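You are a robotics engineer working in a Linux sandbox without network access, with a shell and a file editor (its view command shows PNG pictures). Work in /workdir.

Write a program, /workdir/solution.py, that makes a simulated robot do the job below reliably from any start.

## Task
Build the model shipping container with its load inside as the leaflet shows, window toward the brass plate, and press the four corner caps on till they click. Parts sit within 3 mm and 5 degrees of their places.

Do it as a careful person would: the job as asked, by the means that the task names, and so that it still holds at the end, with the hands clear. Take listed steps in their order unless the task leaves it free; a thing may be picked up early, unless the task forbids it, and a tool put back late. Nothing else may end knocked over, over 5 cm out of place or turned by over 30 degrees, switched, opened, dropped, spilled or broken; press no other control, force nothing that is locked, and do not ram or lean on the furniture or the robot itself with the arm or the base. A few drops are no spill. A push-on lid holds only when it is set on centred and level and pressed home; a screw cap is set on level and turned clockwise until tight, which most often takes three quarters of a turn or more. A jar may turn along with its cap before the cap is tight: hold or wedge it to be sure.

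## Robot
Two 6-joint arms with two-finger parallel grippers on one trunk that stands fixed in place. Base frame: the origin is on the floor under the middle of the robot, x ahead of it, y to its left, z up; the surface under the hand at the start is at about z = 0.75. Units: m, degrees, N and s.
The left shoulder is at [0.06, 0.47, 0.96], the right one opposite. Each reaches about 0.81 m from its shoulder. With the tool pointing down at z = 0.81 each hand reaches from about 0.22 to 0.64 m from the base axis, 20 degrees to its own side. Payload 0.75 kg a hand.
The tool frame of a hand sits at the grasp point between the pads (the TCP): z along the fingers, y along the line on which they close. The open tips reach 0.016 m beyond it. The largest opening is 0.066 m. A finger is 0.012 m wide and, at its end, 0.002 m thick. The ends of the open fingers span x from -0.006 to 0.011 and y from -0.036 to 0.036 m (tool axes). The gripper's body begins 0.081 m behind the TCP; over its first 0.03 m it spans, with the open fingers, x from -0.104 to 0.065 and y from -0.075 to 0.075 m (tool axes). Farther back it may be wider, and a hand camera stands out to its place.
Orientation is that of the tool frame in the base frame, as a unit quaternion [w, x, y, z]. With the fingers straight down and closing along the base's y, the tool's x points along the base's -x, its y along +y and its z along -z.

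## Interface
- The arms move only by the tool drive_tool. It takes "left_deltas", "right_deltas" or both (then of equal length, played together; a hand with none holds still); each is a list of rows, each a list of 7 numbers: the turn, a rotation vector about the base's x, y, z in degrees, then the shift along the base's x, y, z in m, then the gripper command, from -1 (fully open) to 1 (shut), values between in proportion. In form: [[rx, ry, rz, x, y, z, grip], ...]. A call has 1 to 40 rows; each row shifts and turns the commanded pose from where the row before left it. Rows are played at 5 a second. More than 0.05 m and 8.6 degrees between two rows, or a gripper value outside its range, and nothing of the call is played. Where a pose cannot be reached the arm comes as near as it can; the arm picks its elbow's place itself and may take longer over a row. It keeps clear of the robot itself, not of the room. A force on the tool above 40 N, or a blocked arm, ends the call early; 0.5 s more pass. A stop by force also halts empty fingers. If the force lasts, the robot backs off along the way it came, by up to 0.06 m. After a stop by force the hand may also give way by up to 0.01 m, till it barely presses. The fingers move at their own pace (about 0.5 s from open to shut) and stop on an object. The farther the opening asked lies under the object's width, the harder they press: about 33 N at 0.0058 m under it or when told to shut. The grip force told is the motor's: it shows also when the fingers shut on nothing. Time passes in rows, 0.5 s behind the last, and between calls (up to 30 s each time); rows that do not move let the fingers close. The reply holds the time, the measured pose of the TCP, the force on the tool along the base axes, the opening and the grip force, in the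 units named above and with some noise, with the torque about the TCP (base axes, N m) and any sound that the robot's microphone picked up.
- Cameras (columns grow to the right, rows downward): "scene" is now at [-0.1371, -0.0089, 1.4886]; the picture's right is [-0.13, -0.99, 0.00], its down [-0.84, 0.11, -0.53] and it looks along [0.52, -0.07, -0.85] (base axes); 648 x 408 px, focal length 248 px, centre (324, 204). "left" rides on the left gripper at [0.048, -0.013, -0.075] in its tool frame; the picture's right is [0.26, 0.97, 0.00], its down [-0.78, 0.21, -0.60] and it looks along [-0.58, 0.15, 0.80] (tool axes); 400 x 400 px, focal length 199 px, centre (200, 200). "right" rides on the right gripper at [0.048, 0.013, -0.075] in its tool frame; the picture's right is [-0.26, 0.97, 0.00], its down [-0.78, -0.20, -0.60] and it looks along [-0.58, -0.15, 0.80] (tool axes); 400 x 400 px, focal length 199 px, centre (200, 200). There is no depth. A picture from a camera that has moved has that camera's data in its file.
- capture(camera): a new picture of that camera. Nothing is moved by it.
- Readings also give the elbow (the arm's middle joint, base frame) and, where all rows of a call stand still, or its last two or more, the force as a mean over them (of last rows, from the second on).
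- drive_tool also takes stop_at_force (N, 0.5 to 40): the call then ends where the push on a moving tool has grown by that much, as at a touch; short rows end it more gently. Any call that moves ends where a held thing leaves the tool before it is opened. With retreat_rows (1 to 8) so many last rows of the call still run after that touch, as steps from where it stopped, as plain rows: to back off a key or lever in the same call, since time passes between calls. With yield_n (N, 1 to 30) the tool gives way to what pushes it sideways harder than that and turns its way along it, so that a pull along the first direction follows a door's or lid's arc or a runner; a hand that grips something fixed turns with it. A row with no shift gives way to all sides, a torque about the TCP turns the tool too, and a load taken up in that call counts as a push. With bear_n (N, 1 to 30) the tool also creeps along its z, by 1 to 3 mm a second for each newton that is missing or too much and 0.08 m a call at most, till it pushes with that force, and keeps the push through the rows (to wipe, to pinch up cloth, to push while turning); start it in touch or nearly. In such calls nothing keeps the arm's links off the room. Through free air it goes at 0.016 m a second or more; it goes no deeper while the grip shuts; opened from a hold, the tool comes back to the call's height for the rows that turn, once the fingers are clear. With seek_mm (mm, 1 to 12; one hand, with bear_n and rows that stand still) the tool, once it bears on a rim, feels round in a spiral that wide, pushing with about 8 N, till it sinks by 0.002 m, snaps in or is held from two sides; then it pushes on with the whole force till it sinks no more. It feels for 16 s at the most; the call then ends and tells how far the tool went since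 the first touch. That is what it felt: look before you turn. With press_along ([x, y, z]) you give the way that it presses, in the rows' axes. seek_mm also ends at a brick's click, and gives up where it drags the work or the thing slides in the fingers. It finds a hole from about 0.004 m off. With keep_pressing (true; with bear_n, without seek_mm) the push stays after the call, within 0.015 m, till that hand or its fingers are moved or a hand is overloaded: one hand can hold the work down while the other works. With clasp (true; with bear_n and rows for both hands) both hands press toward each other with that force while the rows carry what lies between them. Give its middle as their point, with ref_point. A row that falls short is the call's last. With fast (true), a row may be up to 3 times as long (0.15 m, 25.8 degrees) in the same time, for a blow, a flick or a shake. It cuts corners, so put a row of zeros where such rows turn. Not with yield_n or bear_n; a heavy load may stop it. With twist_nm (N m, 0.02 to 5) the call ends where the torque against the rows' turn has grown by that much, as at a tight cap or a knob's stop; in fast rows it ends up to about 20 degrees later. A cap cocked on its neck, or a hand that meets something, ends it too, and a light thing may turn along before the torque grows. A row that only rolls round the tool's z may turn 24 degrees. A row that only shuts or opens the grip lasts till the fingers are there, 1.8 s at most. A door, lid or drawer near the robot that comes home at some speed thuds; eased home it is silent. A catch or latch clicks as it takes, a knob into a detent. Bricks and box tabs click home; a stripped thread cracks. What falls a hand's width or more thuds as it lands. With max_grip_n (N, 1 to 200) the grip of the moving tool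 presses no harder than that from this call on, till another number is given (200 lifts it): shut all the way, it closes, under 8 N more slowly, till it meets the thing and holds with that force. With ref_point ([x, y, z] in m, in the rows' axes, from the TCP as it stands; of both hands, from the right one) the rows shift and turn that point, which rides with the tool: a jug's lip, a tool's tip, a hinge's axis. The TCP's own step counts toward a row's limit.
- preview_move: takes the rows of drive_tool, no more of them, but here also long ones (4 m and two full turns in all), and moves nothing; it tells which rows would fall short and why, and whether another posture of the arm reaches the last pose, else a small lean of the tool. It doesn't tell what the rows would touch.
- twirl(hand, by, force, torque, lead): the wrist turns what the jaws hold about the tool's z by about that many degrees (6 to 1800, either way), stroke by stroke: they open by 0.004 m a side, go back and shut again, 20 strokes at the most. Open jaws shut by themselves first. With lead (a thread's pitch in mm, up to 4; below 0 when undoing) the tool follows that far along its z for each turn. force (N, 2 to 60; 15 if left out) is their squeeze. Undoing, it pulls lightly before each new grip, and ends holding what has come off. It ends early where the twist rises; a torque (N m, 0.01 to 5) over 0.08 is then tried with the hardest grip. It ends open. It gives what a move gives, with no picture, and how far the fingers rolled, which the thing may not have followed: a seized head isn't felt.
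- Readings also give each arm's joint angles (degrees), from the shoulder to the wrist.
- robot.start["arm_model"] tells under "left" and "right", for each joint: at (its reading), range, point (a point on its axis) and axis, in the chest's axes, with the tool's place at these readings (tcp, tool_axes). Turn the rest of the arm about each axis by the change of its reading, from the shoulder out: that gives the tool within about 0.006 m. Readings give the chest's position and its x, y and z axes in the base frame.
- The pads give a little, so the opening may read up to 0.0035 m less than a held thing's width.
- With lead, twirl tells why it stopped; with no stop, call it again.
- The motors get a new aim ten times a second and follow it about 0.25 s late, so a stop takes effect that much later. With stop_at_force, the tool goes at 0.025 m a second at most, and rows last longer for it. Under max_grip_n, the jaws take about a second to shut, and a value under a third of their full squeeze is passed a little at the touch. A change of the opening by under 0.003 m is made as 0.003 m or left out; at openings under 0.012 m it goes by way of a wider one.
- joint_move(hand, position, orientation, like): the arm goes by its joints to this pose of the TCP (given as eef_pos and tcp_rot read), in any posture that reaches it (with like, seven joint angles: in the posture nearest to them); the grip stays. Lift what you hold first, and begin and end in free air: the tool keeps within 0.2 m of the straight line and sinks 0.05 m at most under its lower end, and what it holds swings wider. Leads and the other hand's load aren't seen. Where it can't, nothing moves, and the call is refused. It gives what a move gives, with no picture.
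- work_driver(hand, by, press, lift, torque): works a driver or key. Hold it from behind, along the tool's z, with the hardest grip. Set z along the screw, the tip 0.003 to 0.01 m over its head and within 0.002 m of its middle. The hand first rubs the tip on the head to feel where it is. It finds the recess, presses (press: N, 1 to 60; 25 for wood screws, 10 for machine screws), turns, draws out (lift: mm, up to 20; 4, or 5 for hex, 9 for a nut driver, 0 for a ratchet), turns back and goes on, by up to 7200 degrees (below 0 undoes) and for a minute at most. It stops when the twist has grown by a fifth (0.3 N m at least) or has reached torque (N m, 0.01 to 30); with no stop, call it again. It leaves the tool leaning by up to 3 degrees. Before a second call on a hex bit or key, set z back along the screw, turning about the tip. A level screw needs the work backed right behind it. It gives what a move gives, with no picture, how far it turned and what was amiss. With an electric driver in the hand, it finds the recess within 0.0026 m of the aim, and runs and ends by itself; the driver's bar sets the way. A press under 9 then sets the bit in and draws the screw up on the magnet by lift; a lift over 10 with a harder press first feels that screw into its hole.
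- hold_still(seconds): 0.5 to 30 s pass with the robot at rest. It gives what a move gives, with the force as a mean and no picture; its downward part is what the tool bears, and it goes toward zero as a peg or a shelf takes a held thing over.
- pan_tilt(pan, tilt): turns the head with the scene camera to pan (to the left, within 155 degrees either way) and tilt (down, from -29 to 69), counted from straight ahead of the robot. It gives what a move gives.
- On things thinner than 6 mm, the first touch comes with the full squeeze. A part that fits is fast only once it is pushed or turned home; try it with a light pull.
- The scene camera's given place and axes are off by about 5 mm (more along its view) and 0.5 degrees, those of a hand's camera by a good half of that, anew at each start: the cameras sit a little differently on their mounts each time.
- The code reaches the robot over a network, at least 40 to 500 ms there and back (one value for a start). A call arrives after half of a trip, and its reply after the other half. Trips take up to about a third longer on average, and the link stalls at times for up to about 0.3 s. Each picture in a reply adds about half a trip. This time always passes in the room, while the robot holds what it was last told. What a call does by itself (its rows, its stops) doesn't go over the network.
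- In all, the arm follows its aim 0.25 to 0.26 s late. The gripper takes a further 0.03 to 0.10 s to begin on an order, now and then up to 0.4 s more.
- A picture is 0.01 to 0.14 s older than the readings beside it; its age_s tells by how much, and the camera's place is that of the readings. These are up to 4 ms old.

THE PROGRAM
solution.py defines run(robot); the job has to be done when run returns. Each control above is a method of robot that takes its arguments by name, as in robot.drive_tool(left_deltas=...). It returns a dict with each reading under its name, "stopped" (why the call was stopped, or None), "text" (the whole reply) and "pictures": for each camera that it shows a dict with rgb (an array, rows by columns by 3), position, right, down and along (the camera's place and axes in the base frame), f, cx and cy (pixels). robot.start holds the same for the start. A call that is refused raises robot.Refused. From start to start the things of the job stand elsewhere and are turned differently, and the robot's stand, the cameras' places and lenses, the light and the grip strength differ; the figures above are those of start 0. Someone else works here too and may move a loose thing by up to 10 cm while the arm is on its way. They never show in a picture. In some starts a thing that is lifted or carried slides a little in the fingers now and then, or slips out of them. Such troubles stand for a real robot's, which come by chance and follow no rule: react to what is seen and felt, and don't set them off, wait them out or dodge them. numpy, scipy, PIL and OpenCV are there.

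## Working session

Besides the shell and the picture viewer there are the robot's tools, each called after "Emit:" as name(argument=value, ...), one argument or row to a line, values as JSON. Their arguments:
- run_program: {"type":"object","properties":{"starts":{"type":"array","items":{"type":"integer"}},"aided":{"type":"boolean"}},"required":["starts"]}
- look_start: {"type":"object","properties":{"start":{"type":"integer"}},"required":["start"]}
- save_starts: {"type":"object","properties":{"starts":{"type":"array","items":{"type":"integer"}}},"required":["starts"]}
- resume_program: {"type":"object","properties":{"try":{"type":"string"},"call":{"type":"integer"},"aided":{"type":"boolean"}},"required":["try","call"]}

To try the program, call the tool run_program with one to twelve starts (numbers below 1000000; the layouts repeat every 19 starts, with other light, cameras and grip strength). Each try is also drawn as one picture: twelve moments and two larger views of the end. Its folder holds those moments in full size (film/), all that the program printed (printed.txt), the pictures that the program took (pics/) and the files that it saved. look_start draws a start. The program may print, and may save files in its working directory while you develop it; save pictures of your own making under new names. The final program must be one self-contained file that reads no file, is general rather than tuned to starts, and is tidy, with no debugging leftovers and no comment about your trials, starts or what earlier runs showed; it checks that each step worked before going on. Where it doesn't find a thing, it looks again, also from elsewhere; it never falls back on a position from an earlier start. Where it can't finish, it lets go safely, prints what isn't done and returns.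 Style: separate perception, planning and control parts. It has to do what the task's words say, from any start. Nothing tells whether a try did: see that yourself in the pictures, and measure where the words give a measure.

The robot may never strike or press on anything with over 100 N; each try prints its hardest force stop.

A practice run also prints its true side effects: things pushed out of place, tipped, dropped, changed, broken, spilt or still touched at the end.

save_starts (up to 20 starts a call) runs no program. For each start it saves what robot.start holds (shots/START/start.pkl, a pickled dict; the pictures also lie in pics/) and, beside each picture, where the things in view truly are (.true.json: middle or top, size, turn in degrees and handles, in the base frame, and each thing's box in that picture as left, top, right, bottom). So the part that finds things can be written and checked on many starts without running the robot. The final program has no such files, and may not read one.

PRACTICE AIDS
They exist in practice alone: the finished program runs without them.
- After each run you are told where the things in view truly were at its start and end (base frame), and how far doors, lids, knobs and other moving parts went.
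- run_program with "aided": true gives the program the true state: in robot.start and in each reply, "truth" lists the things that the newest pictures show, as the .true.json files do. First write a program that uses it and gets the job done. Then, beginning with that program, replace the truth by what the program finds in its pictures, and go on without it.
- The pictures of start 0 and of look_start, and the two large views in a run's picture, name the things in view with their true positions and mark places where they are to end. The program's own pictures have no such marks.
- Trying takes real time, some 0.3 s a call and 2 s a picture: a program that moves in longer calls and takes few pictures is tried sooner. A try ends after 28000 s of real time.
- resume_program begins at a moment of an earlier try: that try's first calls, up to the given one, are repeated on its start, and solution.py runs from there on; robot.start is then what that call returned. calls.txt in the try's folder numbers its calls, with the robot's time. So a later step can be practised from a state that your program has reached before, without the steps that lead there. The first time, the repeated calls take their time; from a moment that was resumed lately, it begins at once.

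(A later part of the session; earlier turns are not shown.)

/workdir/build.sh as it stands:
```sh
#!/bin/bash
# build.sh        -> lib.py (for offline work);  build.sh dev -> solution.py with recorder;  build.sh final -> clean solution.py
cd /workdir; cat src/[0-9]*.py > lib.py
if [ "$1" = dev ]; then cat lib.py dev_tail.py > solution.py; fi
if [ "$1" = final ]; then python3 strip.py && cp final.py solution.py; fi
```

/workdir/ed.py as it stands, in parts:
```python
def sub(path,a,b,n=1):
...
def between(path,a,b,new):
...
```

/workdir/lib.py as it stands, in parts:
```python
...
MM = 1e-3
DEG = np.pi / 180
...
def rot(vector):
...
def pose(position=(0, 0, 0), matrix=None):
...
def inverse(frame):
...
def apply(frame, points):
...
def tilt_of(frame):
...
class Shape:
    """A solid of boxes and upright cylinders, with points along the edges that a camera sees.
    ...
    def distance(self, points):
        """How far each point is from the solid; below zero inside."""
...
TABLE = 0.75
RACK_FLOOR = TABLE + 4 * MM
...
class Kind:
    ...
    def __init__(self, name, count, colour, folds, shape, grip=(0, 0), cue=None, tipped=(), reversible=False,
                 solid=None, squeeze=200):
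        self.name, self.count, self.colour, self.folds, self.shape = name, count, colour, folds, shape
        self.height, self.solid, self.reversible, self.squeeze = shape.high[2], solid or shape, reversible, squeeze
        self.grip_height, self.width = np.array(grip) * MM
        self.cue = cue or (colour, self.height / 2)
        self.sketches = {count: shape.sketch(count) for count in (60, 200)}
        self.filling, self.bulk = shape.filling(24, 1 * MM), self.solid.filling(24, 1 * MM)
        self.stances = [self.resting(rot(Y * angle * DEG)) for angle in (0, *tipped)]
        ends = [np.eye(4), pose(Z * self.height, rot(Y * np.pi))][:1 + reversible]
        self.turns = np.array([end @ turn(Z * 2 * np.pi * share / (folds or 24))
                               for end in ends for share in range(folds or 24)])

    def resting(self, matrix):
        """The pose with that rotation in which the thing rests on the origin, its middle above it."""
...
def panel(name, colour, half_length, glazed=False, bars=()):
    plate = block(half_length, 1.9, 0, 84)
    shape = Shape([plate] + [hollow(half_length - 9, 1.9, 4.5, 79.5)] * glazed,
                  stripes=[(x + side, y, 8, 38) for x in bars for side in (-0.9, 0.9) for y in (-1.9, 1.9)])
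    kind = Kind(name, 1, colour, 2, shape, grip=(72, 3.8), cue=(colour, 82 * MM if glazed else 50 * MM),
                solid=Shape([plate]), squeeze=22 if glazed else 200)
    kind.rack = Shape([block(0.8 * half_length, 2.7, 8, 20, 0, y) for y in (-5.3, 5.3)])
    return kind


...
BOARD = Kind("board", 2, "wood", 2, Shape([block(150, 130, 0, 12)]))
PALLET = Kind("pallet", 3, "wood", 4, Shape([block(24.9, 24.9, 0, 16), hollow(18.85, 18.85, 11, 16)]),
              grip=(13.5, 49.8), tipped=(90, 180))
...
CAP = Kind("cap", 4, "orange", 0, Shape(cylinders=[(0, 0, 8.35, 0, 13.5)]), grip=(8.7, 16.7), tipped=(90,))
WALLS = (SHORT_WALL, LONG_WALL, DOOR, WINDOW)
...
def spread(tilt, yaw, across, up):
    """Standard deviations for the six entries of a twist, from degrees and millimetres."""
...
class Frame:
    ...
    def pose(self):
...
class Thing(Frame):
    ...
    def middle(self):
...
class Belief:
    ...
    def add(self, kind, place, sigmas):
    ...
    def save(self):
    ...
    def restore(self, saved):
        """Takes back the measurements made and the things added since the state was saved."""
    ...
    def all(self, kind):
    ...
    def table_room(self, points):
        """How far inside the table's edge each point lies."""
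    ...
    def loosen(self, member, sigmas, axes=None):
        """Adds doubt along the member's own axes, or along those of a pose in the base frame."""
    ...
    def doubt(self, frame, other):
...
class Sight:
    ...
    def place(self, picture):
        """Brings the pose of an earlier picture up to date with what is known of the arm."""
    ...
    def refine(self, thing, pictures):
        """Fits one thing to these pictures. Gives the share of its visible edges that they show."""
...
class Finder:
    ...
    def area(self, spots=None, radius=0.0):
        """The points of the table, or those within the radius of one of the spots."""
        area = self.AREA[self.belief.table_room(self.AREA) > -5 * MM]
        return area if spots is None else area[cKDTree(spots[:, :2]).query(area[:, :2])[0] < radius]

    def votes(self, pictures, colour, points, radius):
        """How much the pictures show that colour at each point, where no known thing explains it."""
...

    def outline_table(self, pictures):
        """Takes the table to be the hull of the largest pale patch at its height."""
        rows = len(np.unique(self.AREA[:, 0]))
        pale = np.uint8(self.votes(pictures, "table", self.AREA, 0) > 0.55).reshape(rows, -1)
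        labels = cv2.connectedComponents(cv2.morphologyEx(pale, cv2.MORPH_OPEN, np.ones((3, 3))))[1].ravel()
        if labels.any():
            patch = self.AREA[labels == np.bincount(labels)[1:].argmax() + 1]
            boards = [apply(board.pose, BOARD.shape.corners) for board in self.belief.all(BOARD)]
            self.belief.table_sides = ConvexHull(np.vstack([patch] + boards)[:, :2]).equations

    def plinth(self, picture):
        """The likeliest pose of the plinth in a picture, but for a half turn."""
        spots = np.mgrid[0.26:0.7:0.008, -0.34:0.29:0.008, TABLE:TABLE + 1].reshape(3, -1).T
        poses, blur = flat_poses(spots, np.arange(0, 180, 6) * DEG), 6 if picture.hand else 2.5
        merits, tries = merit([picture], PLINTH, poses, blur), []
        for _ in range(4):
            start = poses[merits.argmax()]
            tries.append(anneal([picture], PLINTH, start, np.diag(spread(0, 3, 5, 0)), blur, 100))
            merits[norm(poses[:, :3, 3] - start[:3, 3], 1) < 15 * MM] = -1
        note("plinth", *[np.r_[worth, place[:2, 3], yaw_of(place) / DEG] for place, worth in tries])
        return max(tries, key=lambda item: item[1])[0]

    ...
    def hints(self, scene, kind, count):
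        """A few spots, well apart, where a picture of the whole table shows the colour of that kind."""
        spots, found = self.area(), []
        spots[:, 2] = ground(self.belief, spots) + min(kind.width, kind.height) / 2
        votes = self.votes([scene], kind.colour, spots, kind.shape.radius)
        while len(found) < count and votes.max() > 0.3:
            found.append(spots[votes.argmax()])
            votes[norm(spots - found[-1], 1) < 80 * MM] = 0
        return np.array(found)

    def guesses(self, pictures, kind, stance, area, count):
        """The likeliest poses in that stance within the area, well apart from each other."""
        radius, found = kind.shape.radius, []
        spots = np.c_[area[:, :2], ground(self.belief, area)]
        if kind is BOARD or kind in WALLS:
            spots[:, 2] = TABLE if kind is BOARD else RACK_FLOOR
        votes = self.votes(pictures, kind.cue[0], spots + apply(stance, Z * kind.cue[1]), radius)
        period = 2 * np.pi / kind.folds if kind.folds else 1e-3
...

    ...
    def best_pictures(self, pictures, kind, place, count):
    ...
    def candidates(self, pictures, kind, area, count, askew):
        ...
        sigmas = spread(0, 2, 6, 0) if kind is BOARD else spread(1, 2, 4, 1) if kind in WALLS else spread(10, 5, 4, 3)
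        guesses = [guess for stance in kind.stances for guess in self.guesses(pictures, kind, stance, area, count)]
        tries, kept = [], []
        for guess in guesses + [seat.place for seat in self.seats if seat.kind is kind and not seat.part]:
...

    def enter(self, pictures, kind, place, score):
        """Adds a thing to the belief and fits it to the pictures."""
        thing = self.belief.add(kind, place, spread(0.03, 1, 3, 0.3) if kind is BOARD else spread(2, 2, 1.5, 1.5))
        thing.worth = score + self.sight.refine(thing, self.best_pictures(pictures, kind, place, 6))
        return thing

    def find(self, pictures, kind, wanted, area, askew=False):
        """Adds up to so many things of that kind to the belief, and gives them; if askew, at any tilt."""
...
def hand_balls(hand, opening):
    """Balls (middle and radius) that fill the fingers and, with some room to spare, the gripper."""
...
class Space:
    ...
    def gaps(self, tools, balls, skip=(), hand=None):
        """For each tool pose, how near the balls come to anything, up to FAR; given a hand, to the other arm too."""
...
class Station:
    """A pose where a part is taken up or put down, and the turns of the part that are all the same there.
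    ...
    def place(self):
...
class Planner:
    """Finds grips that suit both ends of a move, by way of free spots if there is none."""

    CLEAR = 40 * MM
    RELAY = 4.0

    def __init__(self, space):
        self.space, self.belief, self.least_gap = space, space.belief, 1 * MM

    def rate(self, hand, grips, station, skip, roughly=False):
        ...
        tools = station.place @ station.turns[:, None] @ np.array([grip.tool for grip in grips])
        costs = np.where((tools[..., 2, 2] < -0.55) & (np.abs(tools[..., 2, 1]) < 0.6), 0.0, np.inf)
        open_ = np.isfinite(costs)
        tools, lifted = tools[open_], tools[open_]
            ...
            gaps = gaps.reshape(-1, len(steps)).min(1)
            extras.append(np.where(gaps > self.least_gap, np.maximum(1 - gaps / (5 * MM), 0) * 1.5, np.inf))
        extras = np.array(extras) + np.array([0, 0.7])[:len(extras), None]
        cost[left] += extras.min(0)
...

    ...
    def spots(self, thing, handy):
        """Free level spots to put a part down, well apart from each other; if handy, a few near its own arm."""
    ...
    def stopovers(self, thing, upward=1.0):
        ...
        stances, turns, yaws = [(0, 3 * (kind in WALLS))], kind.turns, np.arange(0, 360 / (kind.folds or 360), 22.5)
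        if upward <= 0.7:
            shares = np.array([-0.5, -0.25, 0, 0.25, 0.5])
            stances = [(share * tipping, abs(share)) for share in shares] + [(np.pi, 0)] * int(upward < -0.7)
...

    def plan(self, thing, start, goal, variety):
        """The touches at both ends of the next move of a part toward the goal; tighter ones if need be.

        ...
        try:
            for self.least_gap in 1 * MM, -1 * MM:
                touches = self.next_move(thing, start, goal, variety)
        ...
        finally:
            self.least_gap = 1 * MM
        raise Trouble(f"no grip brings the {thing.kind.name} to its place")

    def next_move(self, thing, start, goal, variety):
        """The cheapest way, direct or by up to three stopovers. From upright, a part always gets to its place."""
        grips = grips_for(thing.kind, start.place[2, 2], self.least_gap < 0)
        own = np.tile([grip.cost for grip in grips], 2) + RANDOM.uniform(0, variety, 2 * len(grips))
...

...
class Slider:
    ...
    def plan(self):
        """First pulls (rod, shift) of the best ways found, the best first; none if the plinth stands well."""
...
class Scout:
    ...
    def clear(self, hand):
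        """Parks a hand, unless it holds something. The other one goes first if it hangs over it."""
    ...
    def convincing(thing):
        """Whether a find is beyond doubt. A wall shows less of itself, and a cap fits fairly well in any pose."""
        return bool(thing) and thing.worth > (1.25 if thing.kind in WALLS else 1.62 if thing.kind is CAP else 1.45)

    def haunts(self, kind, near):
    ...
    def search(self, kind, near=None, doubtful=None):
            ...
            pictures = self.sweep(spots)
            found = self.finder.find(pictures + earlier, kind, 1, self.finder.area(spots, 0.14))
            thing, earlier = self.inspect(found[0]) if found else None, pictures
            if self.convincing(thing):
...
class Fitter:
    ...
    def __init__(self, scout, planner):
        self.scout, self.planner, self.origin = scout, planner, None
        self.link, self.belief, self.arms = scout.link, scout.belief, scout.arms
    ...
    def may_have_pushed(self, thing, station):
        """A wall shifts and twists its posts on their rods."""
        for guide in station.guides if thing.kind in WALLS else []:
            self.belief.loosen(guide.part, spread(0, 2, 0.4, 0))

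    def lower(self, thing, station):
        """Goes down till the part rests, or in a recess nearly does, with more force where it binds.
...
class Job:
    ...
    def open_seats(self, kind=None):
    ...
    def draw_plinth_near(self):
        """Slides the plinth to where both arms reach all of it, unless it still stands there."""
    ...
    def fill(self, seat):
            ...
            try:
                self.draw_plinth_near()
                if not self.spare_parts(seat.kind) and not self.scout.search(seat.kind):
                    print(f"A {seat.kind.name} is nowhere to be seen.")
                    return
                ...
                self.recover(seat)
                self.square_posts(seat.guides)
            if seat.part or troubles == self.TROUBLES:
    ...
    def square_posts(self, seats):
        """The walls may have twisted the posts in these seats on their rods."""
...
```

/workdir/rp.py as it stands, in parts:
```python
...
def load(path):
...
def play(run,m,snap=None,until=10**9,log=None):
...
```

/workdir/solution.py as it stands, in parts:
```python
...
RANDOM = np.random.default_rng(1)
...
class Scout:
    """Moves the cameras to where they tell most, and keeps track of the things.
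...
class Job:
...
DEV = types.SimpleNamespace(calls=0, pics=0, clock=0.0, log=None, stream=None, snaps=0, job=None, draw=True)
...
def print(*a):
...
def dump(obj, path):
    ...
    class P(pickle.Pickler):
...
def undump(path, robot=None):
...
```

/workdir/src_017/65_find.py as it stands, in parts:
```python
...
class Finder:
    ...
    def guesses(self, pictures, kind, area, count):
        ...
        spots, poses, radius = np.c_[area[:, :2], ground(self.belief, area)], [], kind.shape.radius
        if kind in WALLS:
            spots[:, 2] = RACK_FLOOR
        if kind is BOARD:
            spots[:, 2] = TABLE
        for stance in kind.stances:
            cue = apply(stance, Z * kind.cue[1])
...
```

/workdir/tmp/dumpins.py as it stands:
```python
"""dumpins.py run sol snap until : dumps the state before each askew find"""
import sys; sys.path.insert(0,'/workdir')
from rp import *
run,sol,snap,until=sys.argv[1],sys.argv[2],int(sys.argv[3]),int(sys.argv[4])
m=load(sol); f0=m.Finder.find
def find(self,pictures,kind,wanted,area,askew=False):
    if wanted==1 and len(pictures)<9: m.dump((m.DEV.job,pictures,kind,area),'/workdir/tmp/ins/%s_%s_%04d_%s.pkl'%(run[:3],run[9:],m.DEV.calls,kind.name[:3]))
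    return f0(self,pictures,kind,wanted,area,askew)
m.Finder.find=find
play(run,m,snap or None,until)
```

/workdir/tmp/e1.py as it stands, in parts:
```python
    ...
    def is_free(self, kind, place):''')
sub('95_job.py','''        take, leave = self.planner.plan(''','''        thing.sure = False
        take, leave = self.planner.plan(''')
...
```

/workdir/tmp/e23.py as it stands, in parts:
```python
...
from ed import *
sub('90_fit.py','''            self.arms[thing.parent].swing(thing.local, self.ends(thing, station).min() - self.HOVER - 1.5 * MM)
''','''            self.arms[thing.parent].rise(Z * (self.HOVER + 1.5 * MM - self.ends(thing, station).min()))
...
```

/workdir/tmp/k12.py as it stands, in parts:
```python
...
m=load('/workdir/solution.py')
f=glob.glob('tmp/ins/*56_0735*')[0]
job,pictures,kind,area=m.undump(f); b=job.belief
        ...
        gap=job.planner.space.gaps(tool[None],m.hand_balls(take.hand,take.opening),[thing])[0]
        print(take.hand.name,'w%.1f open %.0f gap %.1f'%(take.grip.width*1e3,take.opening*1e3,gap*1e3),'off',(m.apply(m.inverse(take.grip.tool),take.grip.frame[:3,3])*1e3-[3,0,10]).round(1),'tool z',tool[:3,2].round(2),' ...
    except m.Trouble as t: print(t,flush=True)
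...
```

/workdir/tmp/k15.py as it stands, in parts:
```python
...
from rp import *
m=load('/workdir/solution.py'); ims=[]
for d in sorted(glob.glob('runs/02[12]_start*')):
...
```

View /workdir/tmp/a.png

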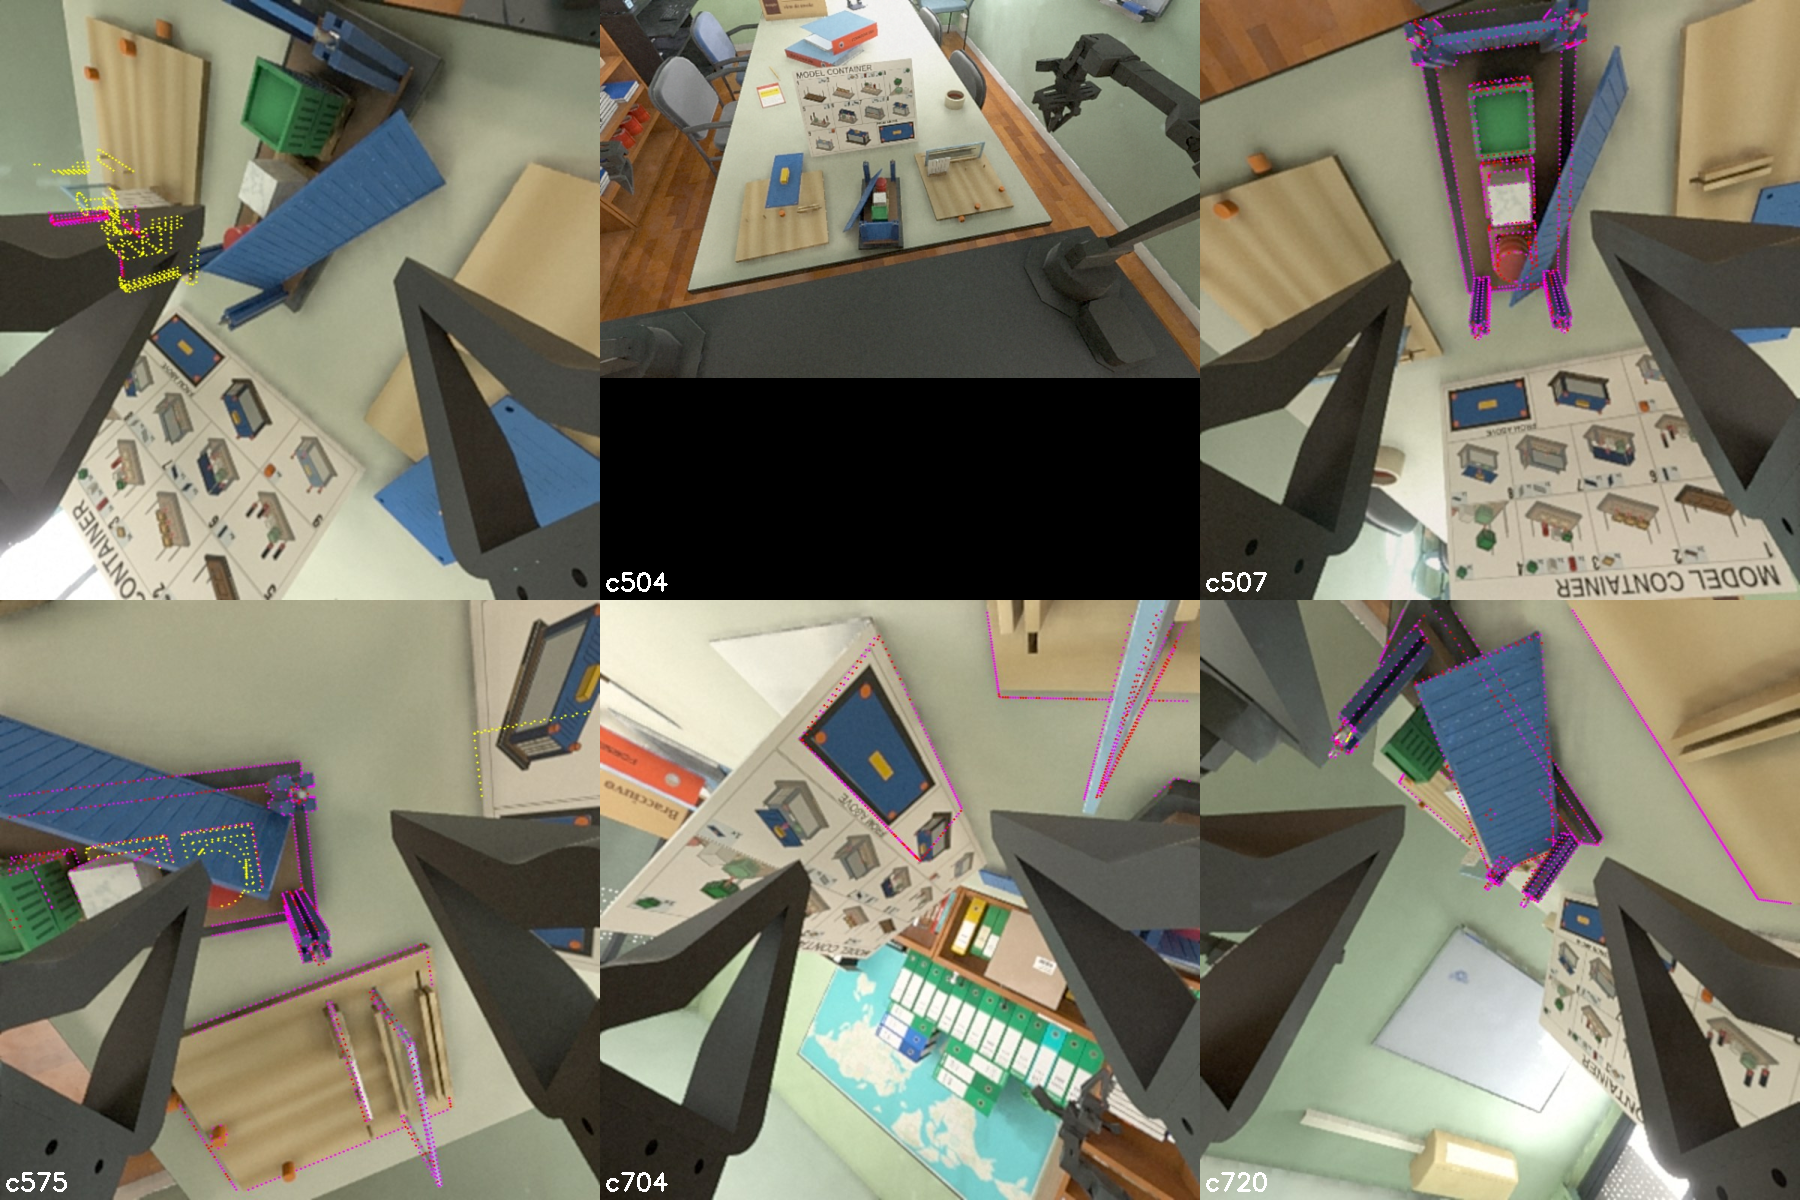

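```bash
cd /workdir; python3 tmp/dumpins.py 022_start65 tmp/sol022.py $(ls runs/022_start65/snap | sed 's/.pkl//' | awk '$1+0<490' | tail -1 | sed 's/^0*//') 722 >/dev/null; ls tmp/ins/022_65*; grep -n "table_sides\|table_room" src/*.py; grep -n "def table_room" -A4 src/40_belief.py; grep -n "def trial" -B2 -A10 src/40_belief.py; grep -n "def levelled" -A8 src/*.py
```

```text
tmp/ins/022_65_0515_lon.pkl
tmp/ins/022_65_0522_lon.pkl
tmp/ins/022_65_0526_lon.pkl
tmp/ins/022_65_0531_lon.pkl
tmp/ins/022_65_0538_lon.pkl
tmp/ins/022_65_0545_lon.pkl
tmp/ins/022_65_0551_lon.pkl
tmp/ins/022_65_0646_lon.pkl
tmp/ins/022_65_0704_lon.pkl
tmp/ins/022_65_0706_lon.pkl
tmp/ins/022_65_0712_lon.pkl
tmp/ins/022_65_0720_lon.pkl
src/40_belief.py:117:        self.table_sides = np.array([[-1.0, 0, 0.25]])
src/40_belief.py:172:    def table_room(self, points):
src/40_belief.py:174:        return -(points[:, :2] @ self.table_sides[:, :2].T + self.table_sides[:, 2]).max(1)
src/65_find.py:44:        area = self.AREA[self.belief.table_room(self.AREA) > -5 * MM]
src/65_find.py:74:            self.belief.table_sides = ConvexHull(np.vstack([patch] + boards)[:, :2]).equations
src/75_grasp.py:138:        area = area[level & (self.belief.table_room(area) > reach + 25 * MM) & (area[:, 0] < 0.58)]
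src/78_slide.py:125:        room = belief.table_room(points) + 16 * MM
src/85_scout.py:209:        spots = spots[self.belief.table_room(spots) > -30 * MM]
172:    def table_room(self, points):
173-        """How far inside the table's edge each point lies."""
174-        return -(points[:, :2] @ self.table_sides[:, :2].T + self.table_sides[:, 2]).max(1)
175-
176-    def reset(self, member, sigmas):
152-
153-    @contextlib.contextmanager
154:    def trial(self):
155-        saved = self.save()
156-        yield
157-        self.restore(saved)
158-
159-    def all(self, kind):
160-        return [thing for thing in self.things if thing.kind is kind]
161-
162-    def other(self, hand):
163-        return next(other for other in self.hands.values() if other is not hand)
164-
src/00_head.py:122:def levelled(frame):
src/00_head.py-123-    """The rotation nearest to the frame's in which one of its axes stands upright."""
src/00_head.py-124-    upward = frame[:3, np.abs(frame[2, :3]).argmax()]
src/00_head.py-125-    return (turn_onto(upward * np.sign(upward[2]), Z) @ frame[:3, :3]).round(9)
```

```bash
cd /workdir; cat > tmp/e3.py <<'EOF'
import sys; sys.path.insert(0,'/workdir')
from ed import *
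between('65_find.py','    def outline_table(self','    def plinth(self, picture)','''    def outline_table(self, pictures):
        """Takes the table to be the least rectangle around the boards and the pale surface that adjoins them."""
        rows, boards = len(np.unique(self.AREA[:, 0])), self.belief.all(BOARD)
        pale = np.uint8(self.votes(pictures, "table", self.AREA, 0) > 0.55).reshape(rows, -1)
        pale = cv2.morphologyEx(pale, cv2.MORPH_OPEN, np.ones((3, 3)))
        distances = np.min([board.solid.distance(apply(inverse(board.pose), self.AREA)) for board in boards], 0)
        labels = cv2.connectedComponents(pale | (distances < 20 * MM).reshape(rows, -1))[1].ravel()
        patch = self.AREA[np.isin(labels, labels[distances <= 0]) & (pale.ravel() | (distances <= 0) > 0), :2]
        self.belief.table_sides = ConvexHull(cv2.boxPoints(cv2.minAreaRect(np.float32(patch)))).equations

''')
sub('65_find.py','''        """The points of the table, or those within the radius of one of the spots."""
        area = self.AREA[self.belief.table_room(self.AREA) > -5 * MM]
''','''        """The points of the table that are in reach, or those of them within the radius of one of the spots."""
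        area = self.AREA[(self.belief.table_room(self.AREA) > -10 * MM) & (self.AREA[:, 0] < 0.68)]
''')
sub('65_find.py','        return np.array(found)\n','        return np.reshape(found, (-1, 3))\n')
sub('65_find.py','''        if kind is BOARD or kind in WALLS:
            spots[:, 2] = TABLE if kind is BOARD else RACK_FLOOR
''','''        if kind in WALLS:
            spots[:, 2] = RACK_FLOOR if stance[2, 2] == 1 else (spots[:, 2] + TABLE) / 2
        elif kind is BOARD:
            spots[:, 2] = TABLE
''')
sub('65_find.py','''        guesses = [guess for stance in kind.stances for guess in self.guesses(pictures, kind, stance, area, count)]
''','''        stances = kind.stances + kind.leanings * askew
        guesses = [guess for stance in stances for guess in self.guesses(pictures, kind, stance, area, count)]
''')
sub('65_find.py','''        thing.worth = score + self.sight.refine(thing, self.best_pictures(pictures, kind, place, 6))
''','''        like_a_rim = kind is PALLET and abs(place[2, 2]) < 0.7
        thing.worth = score + self.sight.refine(thing, self.best_pictures(pictures, kind, place, 6)) - 0.15 * like_a_rim
''')
sub('65_find.py','''        """Adds a thing to the belief and fits it to the pictures."""''','''        """Adds a thing to the belief and fits it to the pictures. A board's rim looks like a pallet on its side."""''')
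sub('20_kit.py','''        self.stances = [self.resting(rot(Y * angle * DEG)) for angle in (0, *tipped)]
''','''        self.stances, self.leanings = [self.resting(rot(Y * angle * DEG)) for angle in (0, *tipped)], []
''')
sub('20_kit.py','''    kind.rack = Shape(''','''    kind.leanings = [kind.resting(rot(X * angle * DEG)) for angle in (-40, -20, 20, 40, 62, 90)]
    kind.rack = Shape(''')
sub('85_scout.py','''            found = self.finder.find(pictures + earlier, kind, 1, self.finder.area(spots, 0.14))
''','''            found = self.finder.find(pictures + earlier, kind, 1, self.finder.area(spots, 0.14), askew=kind in WALLS)
''')
sub('85_scout.py','''        """Whether a find is beyond doubt. A wall shows less of itself, and a cap fits fairly well in any pose."""
        return bool(thing) and thing.worth > (1.25 if thing.kind in WALLS else 1.62 if thing.kind is CAP else 1.45)
''','''        """Whether a find is beyond doubt. A wall shows less of itself; caps and pallets are easily mistaken."""
        bars = {CAP: 1.62, PALLET: 1.6, **dict.fromkeys(WALLS, 1.25)}
        return bool(thing) and thing.worth > bars.get(thing.kind, 1.45)
''')
sub('40_belief.py','''        saved = self.save()
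        yield
        self.restore(saved)
''','''        saved = self.save()
        try:
            yield
        finally:
            self.restore(saved)
''')
EOF
python3 tmp/e3.py; ./build.sh dev; python3 lint.py lib.py
cat > tmp/k16.py <<'EOF'
import sys; sys.path.insert(0,'/workdir')
from rp import *
import glob,time
m=load('/workdir/solution.py')
for f in sorted(sum([glob.glob('tmp/ins/*'+a+'*') for a in sys.argv[1:]],[])):
    job,pictures,kind,area=m.undump(f); b=job.belief; t0=time.time(); area=area[area[:,0]<0.68]
    found=job.scout.finder.find(pictures,kind,1,area,True)
    print(f[8:-4],len(pictures),area.mean(0)[:2],[(round(x.worth,2),(x.middle*1e3).round(1).tolist(),round(np.degrees(m.tilt_of(x.pose)),1)) for x in found],'%.0fs'%(time.time()-t0),flush=True)
import resource; print('peak MB', resource.getrusage(resource.RUSAGE_SELF).ru_maxrss/1024)
EOF
python3 tmp/k16.py 65_0515 65_0522 65_0526 65_0531 65_0538 65_0712 65_0720
```

```text
unused ['run']
unknown attrs ['Refused', 'T', 'append', 'astype', 'clip', 'copy', 'get', 'items', 'max', 'mean', 'min', 'pop', 'setdefault', 'sum', 'tolist']
022_65_0515_lon 3 [ 0.42 -0.02] [(np.float64(1.87), [418.8, -4.4, 803.3], np.float64(32.6))] 3s
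022_65_0522_lon 5 [0.38 0.04] [(np.float64(1.93), [418.5, -4.3, 802.5], np.float64(32.5))] 5s
022_65_0526_lon 4 [ 0.43 -0.01] [(np.float64(2.0), [418.9, -4.7, 801.9], np.float64(32.6))] 5s
022_65_0531_lon 4 [ 0.5  -0.05] [(np.float64(2.04), [419.1, -4.8, 802.3], np.float64(32.5))] 3s
022_65_0538_lon 5 [ 0.46 -0.  ] [(np.float64(1.96), [418.8, -4.4, 801.9], np.float64(32.5))] 5s
022_65_0712_lon 3 [ 0.65 -0.21] [(np.float64(1.2), [406.3, -16.8, 819.9], np.float64(29.5))] 1s
022_65_0720_lon 3 [ 0.4  -0.01] [(np.float64(2.02), [420.1, -0.3, 802.4], np.float64(32.7))] 4s
peak MB 252.4453125
```

```bash
cd /workdir; cat > tmp/e4.py <<'EOF'
import sys; sys.path.insert(0,'/workdir')
from ed import *
sub('75_grasp.py','''        costs = np.where((tools[..., 2, 2] < -0.55) & (np.abs(tools[..., 2, 1]) < 0.6), 0.0, np.inf)
''','''        downward, level = (0.4, 0.9) if self.cramped else (0.55, 0.6)
        costs = np.where((tools[..., 2, 2] < -downward) & (np.abs(tools[..., 2, 1]) < level), 0.0, np.inf)
''')
sub('75_grasp.py','''            extras.append(np.where(gaps > self.least_gap, np.maximum(1 - gaps / (5 * MM), 0) * 1.5, np.inf))
''','''            free = gaps > (-1 * MM if self.cramped else 1 * MM)
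            extras.append(np.where(free, np.maximum(1 - gaps / (5 * MM), 0) * 1.5, np.inf))
''')
sub('75_grasp.py','self.space, self.belief, self.least_gap = space, space.belief, 1 * MM','self.space, self.belief, self.cramped = space, space.belief, False')
sub('75_grasp.py','for self.least_gap in 1 * MM, -1 * MM:','for self.cramped in False, True:')
sub('75_grasp.py','            self.least_gap = 1 * MM\n','            self.cramped = False\n')
sub('75_grasp.py','self.least_gap < 0)','self.cramped)')
sub('75_grasp.py','''    """Finds grips that suit both ends of a move, by way of free spots if there is none."""''','''    """Finds grips that suit both ends of a move, by way of free spots if there is none.

    While it is cramped, it also allows grips that are tight, slanting or off the middle.
    """''')
sub('75_grasp.py','toward the goal; tighter ones if need be.','toward the goal; cramped ones if need be.')
sub('75_grasp.py','''        if upward <= 0.7:
            shares =''','''        if upward <= 0.7 and kind not in WALLS:
            shares =''')
sub('90_fit.py','''        for guide in station.guides if thing.kind in WALLS else []:
            self.belief.loosen(guide.part, spread(0, 2, 0.4, 0))
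''','''        for guide in station.guides if thing.kind in WALLS else []:
            self.belief.loosen(guide.part, spread(0, 2, 0.4, 0))
            self.pushed.add(guide)
''')
sub('90_fit.py','self.scout, self.planner, self.origin = scout, planner, None','self.scout, self.planner, self.origin, self.pushed = scout, planner, None, set()')
sub('95_job.py','''            try:
                self.draw_plinth_near()
''','''            self.fitter.pushed.clear()
            try:
                self.draw_plinth_near()
''')
sub('95_job.py','self.square_posts(seat.guides)','self.square_posts([guide for guide in seat.guides if guide in self.fitter.pushed])')
EOF
python3 tmp/e4.py; ./build.sh dev; python3 lint.py lib.py
cat > tmp/k17.py <<'EOF'
import sys; sys.path.insert(0,'/workdir')
from rp import *
import glob,time
m=load('/workdir/solution.py')
job,pictures,kind,area=m.undump(glob.glob('tmp/ins/*65_0720*')[0]); b=job.belief; job.planner.cramped=False
thing=job.scout.finder.find(pictures,kind,1,area,True)[0]; seat=job.open_seats(kind)[0]; P=job.scout.plinth.pose
for name,p in [('real',thing.pose)]+[((lean,side),P@m.pose((0,side*(0.066+0.0025+0.0127*np.tan(np.radians(lean))),0.002),m.rot(m.X*side*np.radians(lean)))) for lean in (35,45,55,62) for side in (1,-1)]:
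    thing.local=p; t0=time.time(); print(name,end=' ')
    try:
        take,leave=job.planner.plan(thing,m.Station(thing.pose,thing.kind.turns,0.02),seat,0)
        tool=take.tool(thing.pose)
        gap=job.planner.space.gaps(tool[None],m.hand_balls(take.hand,take.opening),[thing])[0]
        print(take.hand.name,'open %.0f gap %.1f'%(take.opening*1e3,gap*1e3),'grip',take.grip.frame[:3,3]*1e3,'off',(m.apply(m.inverse(take.grip.tool),take.grip.frame[:3,3])*1e3-[3,0,10]).round(1),'tool z',tool[:3,2].round(2),'y',tool[:3,1].round(2),'->',leave.station.place[:3,2].round(2),leave.station is seat,'%.0fs'%(time.time()-t0),flush=True)
    except m.Trouble as t: print(t,flush=True)
EOF
python3 tmp/k17.py
```

```text
unused ['run']
unknown attrs ['Refused', 'T', 'append', 'astype', 'clip', 'copy', 'get', 'items', 'max', 'mean', 'min', 'pop', 'setdefault', 'sum', 'tolist']
real right open 22 gap 6.0 grip [ 0.  0. 72.] off [0. 0. 0.] tool z [ 0.1   0.54 -0.84] y [0.46 0.72 0.52] -> [ 0. -0.  1.] True 0s
(35, 1) no grip brings the long wall to its place
(35, -1) no grip brings the long wall to its place
(45, 1) no grip brings the long wall to its place
(45, -1) no grip brings the long wall to its place
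(55, 1) no grip brings the long wall to its place
(55, -1) no grip brings the long wall to its place
(62, 1) no grip brings the long wall to its place
(62, -1) no grip brings the long wall to its place
```

```bash
cd /workdir; sed -i 's/side\*(0.066+0.0025+0.0127\*np.tan(np.radians(lean)))/side*(0.055+0.07*np.sin(np.radians(lean)))/' tmp/k17.py; python3 tmp/k17.py; for r in 67:150:166 67:545:565 67:790:806 71:190:226 73:715:730; do IFS=: read s a b <<< $r; echo "== $s"; awk -v a=$a -v b=$b '{c=substr($1,2)+0} c>=a && c<=b' runs/022_start$s/log.txt | grep -v "saw\|reconsider board\|drag\|SNAP" | cut -c1-170; done
```

```text
real right open 22 gap 6.0 grip [ 0.  0. 72.] off [0. 0. 0.] tool z [ 0.1   0.54 -0.84] y [0.46 0.72 0.52] -> [ 0. -0.  1.] True 0s
(35, 1) right open 14 gap 2.5 grip [ 0.  0. 72.] off [-0.  0.  0.] tool z [-0.15  0.59 -0.79] y [0.13 0.81 0.57] -> [ 0. -0.  1.] True 0s
(35, -1) right open 14 gap 3.0 grip [ 0.  0. 72.] off [-0.  0. -0.] tool z [ 0.15 -0.59 -0.8 ] y [ 0.13  0.81 -0.57] -> [ 0. -0.  1.] True 0s
(45, 1) no grip brings the long wall to its place
(45, -1) no grip brings the long wall to its place
(55, 1) no grip brings the long wall to its place
(55, -1) no grip brings the long wall to its place
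(62, 1) no grip brings the long wall to its place
(62, -1) no grip brings the long wall to its place
== 67
c154 p43 t404  settled 0 [-0.016  0.185  0.095 -0.448  0.296  0.037]
c156 p43 t408  settled 1 [-0.182  0.197  0.247 -0.208 -0.267 -0.112]
c157 p43 t410  shut 49.000
c159 p43 t418  REPLY drive_tool stopped in row 21 (left hand): the held thing left the tool; the commanded pose is now the measured one heard: thud | stopped in row 21 (l
c160 p43 t419  PRINT Trouble: the left arm was stopped (stopped in row 21 (left hand): the held thing left the tool; the commanded pose is now the measured one).
== 67
c551 p141 t1370  settled 10 [-0.75 -0.88  0.06 -0.02 -0.44  1.06]
c553 p143 t1370  reconsider long wall 2 [1.98 0.93] [1.89 0.94] [ 0.102  0.088  0.144 -0.758  0.002 -0.017]
c557 p143 t1379  settled 4 [-0.76 -0.95  0.14 -0.94  0.26  4.8 ]
c559 p143 t1384  PRINT Trying again, as the long wall is caught on something.
== 67
c793 p198 t1899  settled 11 [-0.35 -1.11  0.12 -3.33  0.71  5.39]
c795 p200 t1899  reconsider cap 2 [1.83 0.9 ] [1.68 0.92] [ 0.33  0.78  1.3  -0.03 -0.04  0.1 ]
c800 p200 t1909  settled 5 [-0.21 -1.14  0.2  -0.37  0.37  4.5 ]
c802 p200 t1914  PRINT Trying again, as the cap is caught on something.
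== 71
c191 p59 t491  settled 0 [ 1.56 -0.91  0.92  0.17 -0.31  0.19]
c194 p59 t497  settled 2 [-0.463  0.57  -0.222  0.239  0.126  0.505]
c195 p59 t498  shut 49.300
c201 p61 t518  reconsider pallet 2 [1.06 0.49] [1.15 0.59] [ 0.12  0.3   0.7  -0.67  7.85  9.19]
c201 p61 t518  lined up pallet 2 [-0.28 -0.36 -0.85  0.38 -8.65 -7.94] 2.363
c201 p61 t518  PRINT Trying again, as the pallet sits badly in the fingers.
c204 p62 t530  PRINT Trouble: the pallet sits badly in the fingers.
c209 p64 t546  reconsider pallet 2 [1.12 0.57] [1.09 0.71] [ 7.76 -0.42 -0.11 -0.18 -5.68  2.4 ]
c209 p64 t546  lined up pallet 2 [ 0.14 -0.17  0.06  0.1  -0.34 -3.1 ] 0.327
c210 p64 t550  lower pallet 0 [-0.21  0.31  0.06 -1.11  2.    1.48]
c222 p68 t587  found pallet 0.777 0.879 [0.381 0.295 0.769] 179.973
c222 p68 t587  plan by a stopover 18.226 inf [[-0.   -1.    0.  ] [ 0.39  0.3   0.79]]
c222 p68 t587  move pallet left [0.381 0.295 0.769] 179.973 False
== 73
c719 p190 t1619  reconsider cap 2 [1.48 0.91] [1.32 0.85] [-1.68 -2.77  0.51  1.53 -1.22  0.82]
c719 p190 t1619  lined up cap 2 [-0.01 -0.11 -0.17 -0.99  0.88 -0.59] 0.781
c721 p190 t1623  settled 2 [-0.08  0.31  0.17 -0.3  -0.41 -1.02]
c723 p192 t1623  reconsider cap 2 [1.26 0.76] [1.36 0.92] [ 6.36 10.46 -0.03 -2.17  1.29  0.08]
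c725 p192 t1628  PRINT Trying again, as the cap has slid in the fingers.
```

```bash
cd /workdir; cat > tmp/k18.py <<'EOF'
"""k18.py run... : replays the survey with the present solution.py; dumps the state before find_all; shows the table outline"""
import sys; sys.path.insert(0,'/workdir')
from rp import *
import io
m=load('/workdir/solution.py'); f0=m.Scout.find_all
for run in sys.argv[1:]:
    m.DEV.calls=m.DEV.pics=0; m.RANDOM.bit_generator.state=np.random.default_rng(1).bit_generator.state
    def find_all(self,pictures,centre):
        m.dump((m.DEV.job,pictures,centre),'/workdir/tmp/sv_%s.pkl'%run); m.DEV.job.link.robot.robot.until=m.DEV.calls
        f0(self,pictures,centre)
    m.Scout.find_all=find_all; log=io.StringIO()
    job=play(run,m,None,10**9,log)
    print(run,job.belief.table_sides.round(3).tolist()); print('\n'.join(l for l in log.getvalue().split('\n') if 'found cap' in l or 'found pallet' in l))
EOF
python3 tmp/k18.py 022_start75 022_start64 2>&1 | tail -30; grep "found cap" runs/021_start56/log.txt runs/020_start37/log.txt | head -12; python3 pv.py 022_start75 39 41 43 45 47 49
```

```text
  File "/workdir/solution.py", line 3130, in prepare
    self.scout.survey()
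    ~~~~~~~~~~~~~~~~~^^
  File "/workdir/solution.py", line 2458, in survey
    self.find_all(pictures, centre)
    ~~~~~~~~~~~~~^^^^^^^^^^^^^^^^^^
  File "/workdir/tmp/k18.py", line 10, in find_all
    f0(self,pictures,centre)
    ~~^^^^^^^^^^^^^^^^^^^^^^
  File "/workdir/solution.py", line 2481, in find_all
    self.finder.outline_table(pictures)
    ~~~~~~~~~~~~~~~~~~~~~~~~~^^^^^^^^^^
  File "/workdir/solution.py", line 1283, in outline_table
    self.belief.table_sides = ConvexHull(cv2.boxPoints(cv2.minAreaRect(np.float32(patch)))).equations
                              ~~~~~~~~~~^^^^^^^^^^^^^^^^^^^^^^^^^^^^^^^^^^^^^^^^^^^^^^^^^^^
  File "scipy/spatial/_qhull.pyx", line 2492, in scipy.spatial._qhull.ConvexHull.__init__
  File "scipy/spatial/_qhull.pyx", line 356, in scipy.spatial._qhull._Qhull.__init__
scipy.spatial._qhull.QhullError: QH6421 qhull internal error (qh_maxsimplex): qh.MAXwidth required for qh_maxsimplex.  Used to estimate determinate

While executing:  | qhull i Qt
Options selected for Qhull 2020.2.r 2020/08/31:
  run-id 1745745851  incidence  Qtriangulate  _pre-merge  _zero-centrum
  _max-width  0  Error-roundoff  0  _one-merge  0  _near-inside  0
  Visible-distance  0  U-max-coplanar  0  Width-outside  0  _wide-facet  0
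  _maxoutside  0

A Qhull internal error has occurred.  Please send the input and output to
qhull_bug@qhull.org. If you can duplicate the error with logging ('T4z'), please
include the log file.

runs/021_start56/log.txt:c49 p23 t102  found cap 1.066 0.936 [ 0.316 -0.322  0.769] 0.029
runs/021_start56/log.txt:c49 p23 t102  found cap 1.002 0.872 [0.378 0.282 0.769] 0.031
runs/021_start56/log.txt:c49 p23 t102  found cap 0.847 0.673 [ 0.273 -0.376  0.757] 0.029
runs/021_start56/log.txt:c735 p214 t1729  found cap 0.955 0.573 [ 0.273 -0.377  0.757] 40.464
runs/020_start37/log.txt:c49 p23 t117  found cap 0.910 0.964 [ 0.317 -0.322  0.769] 0.006
runs/020_start37/log.txt:c49 p23 t117  found cap 0.930 0.897 [0.379 0.282 0.769] 0.008
runs/020_start37/log.txt:c49 p23 t117  found cap 0.771 0.864 [ 0.42  -0.545  0.759] 89.962
runs/020_start37/log.txt:c49 p23 t117  found cap 0.736 0.859 [ 0.273 -0.376  0.758] 90.049
runs/020_start37/log.txt:c805 p200 t1813  found cap 0.886 0.937 [ 0.273 -0.377  0.758] 90.020
runs/020_start37/log.txt:c872 p217 t2009  found cap 0.885 0.929 [ 0.42  -0.545  0.759] 89.914
```

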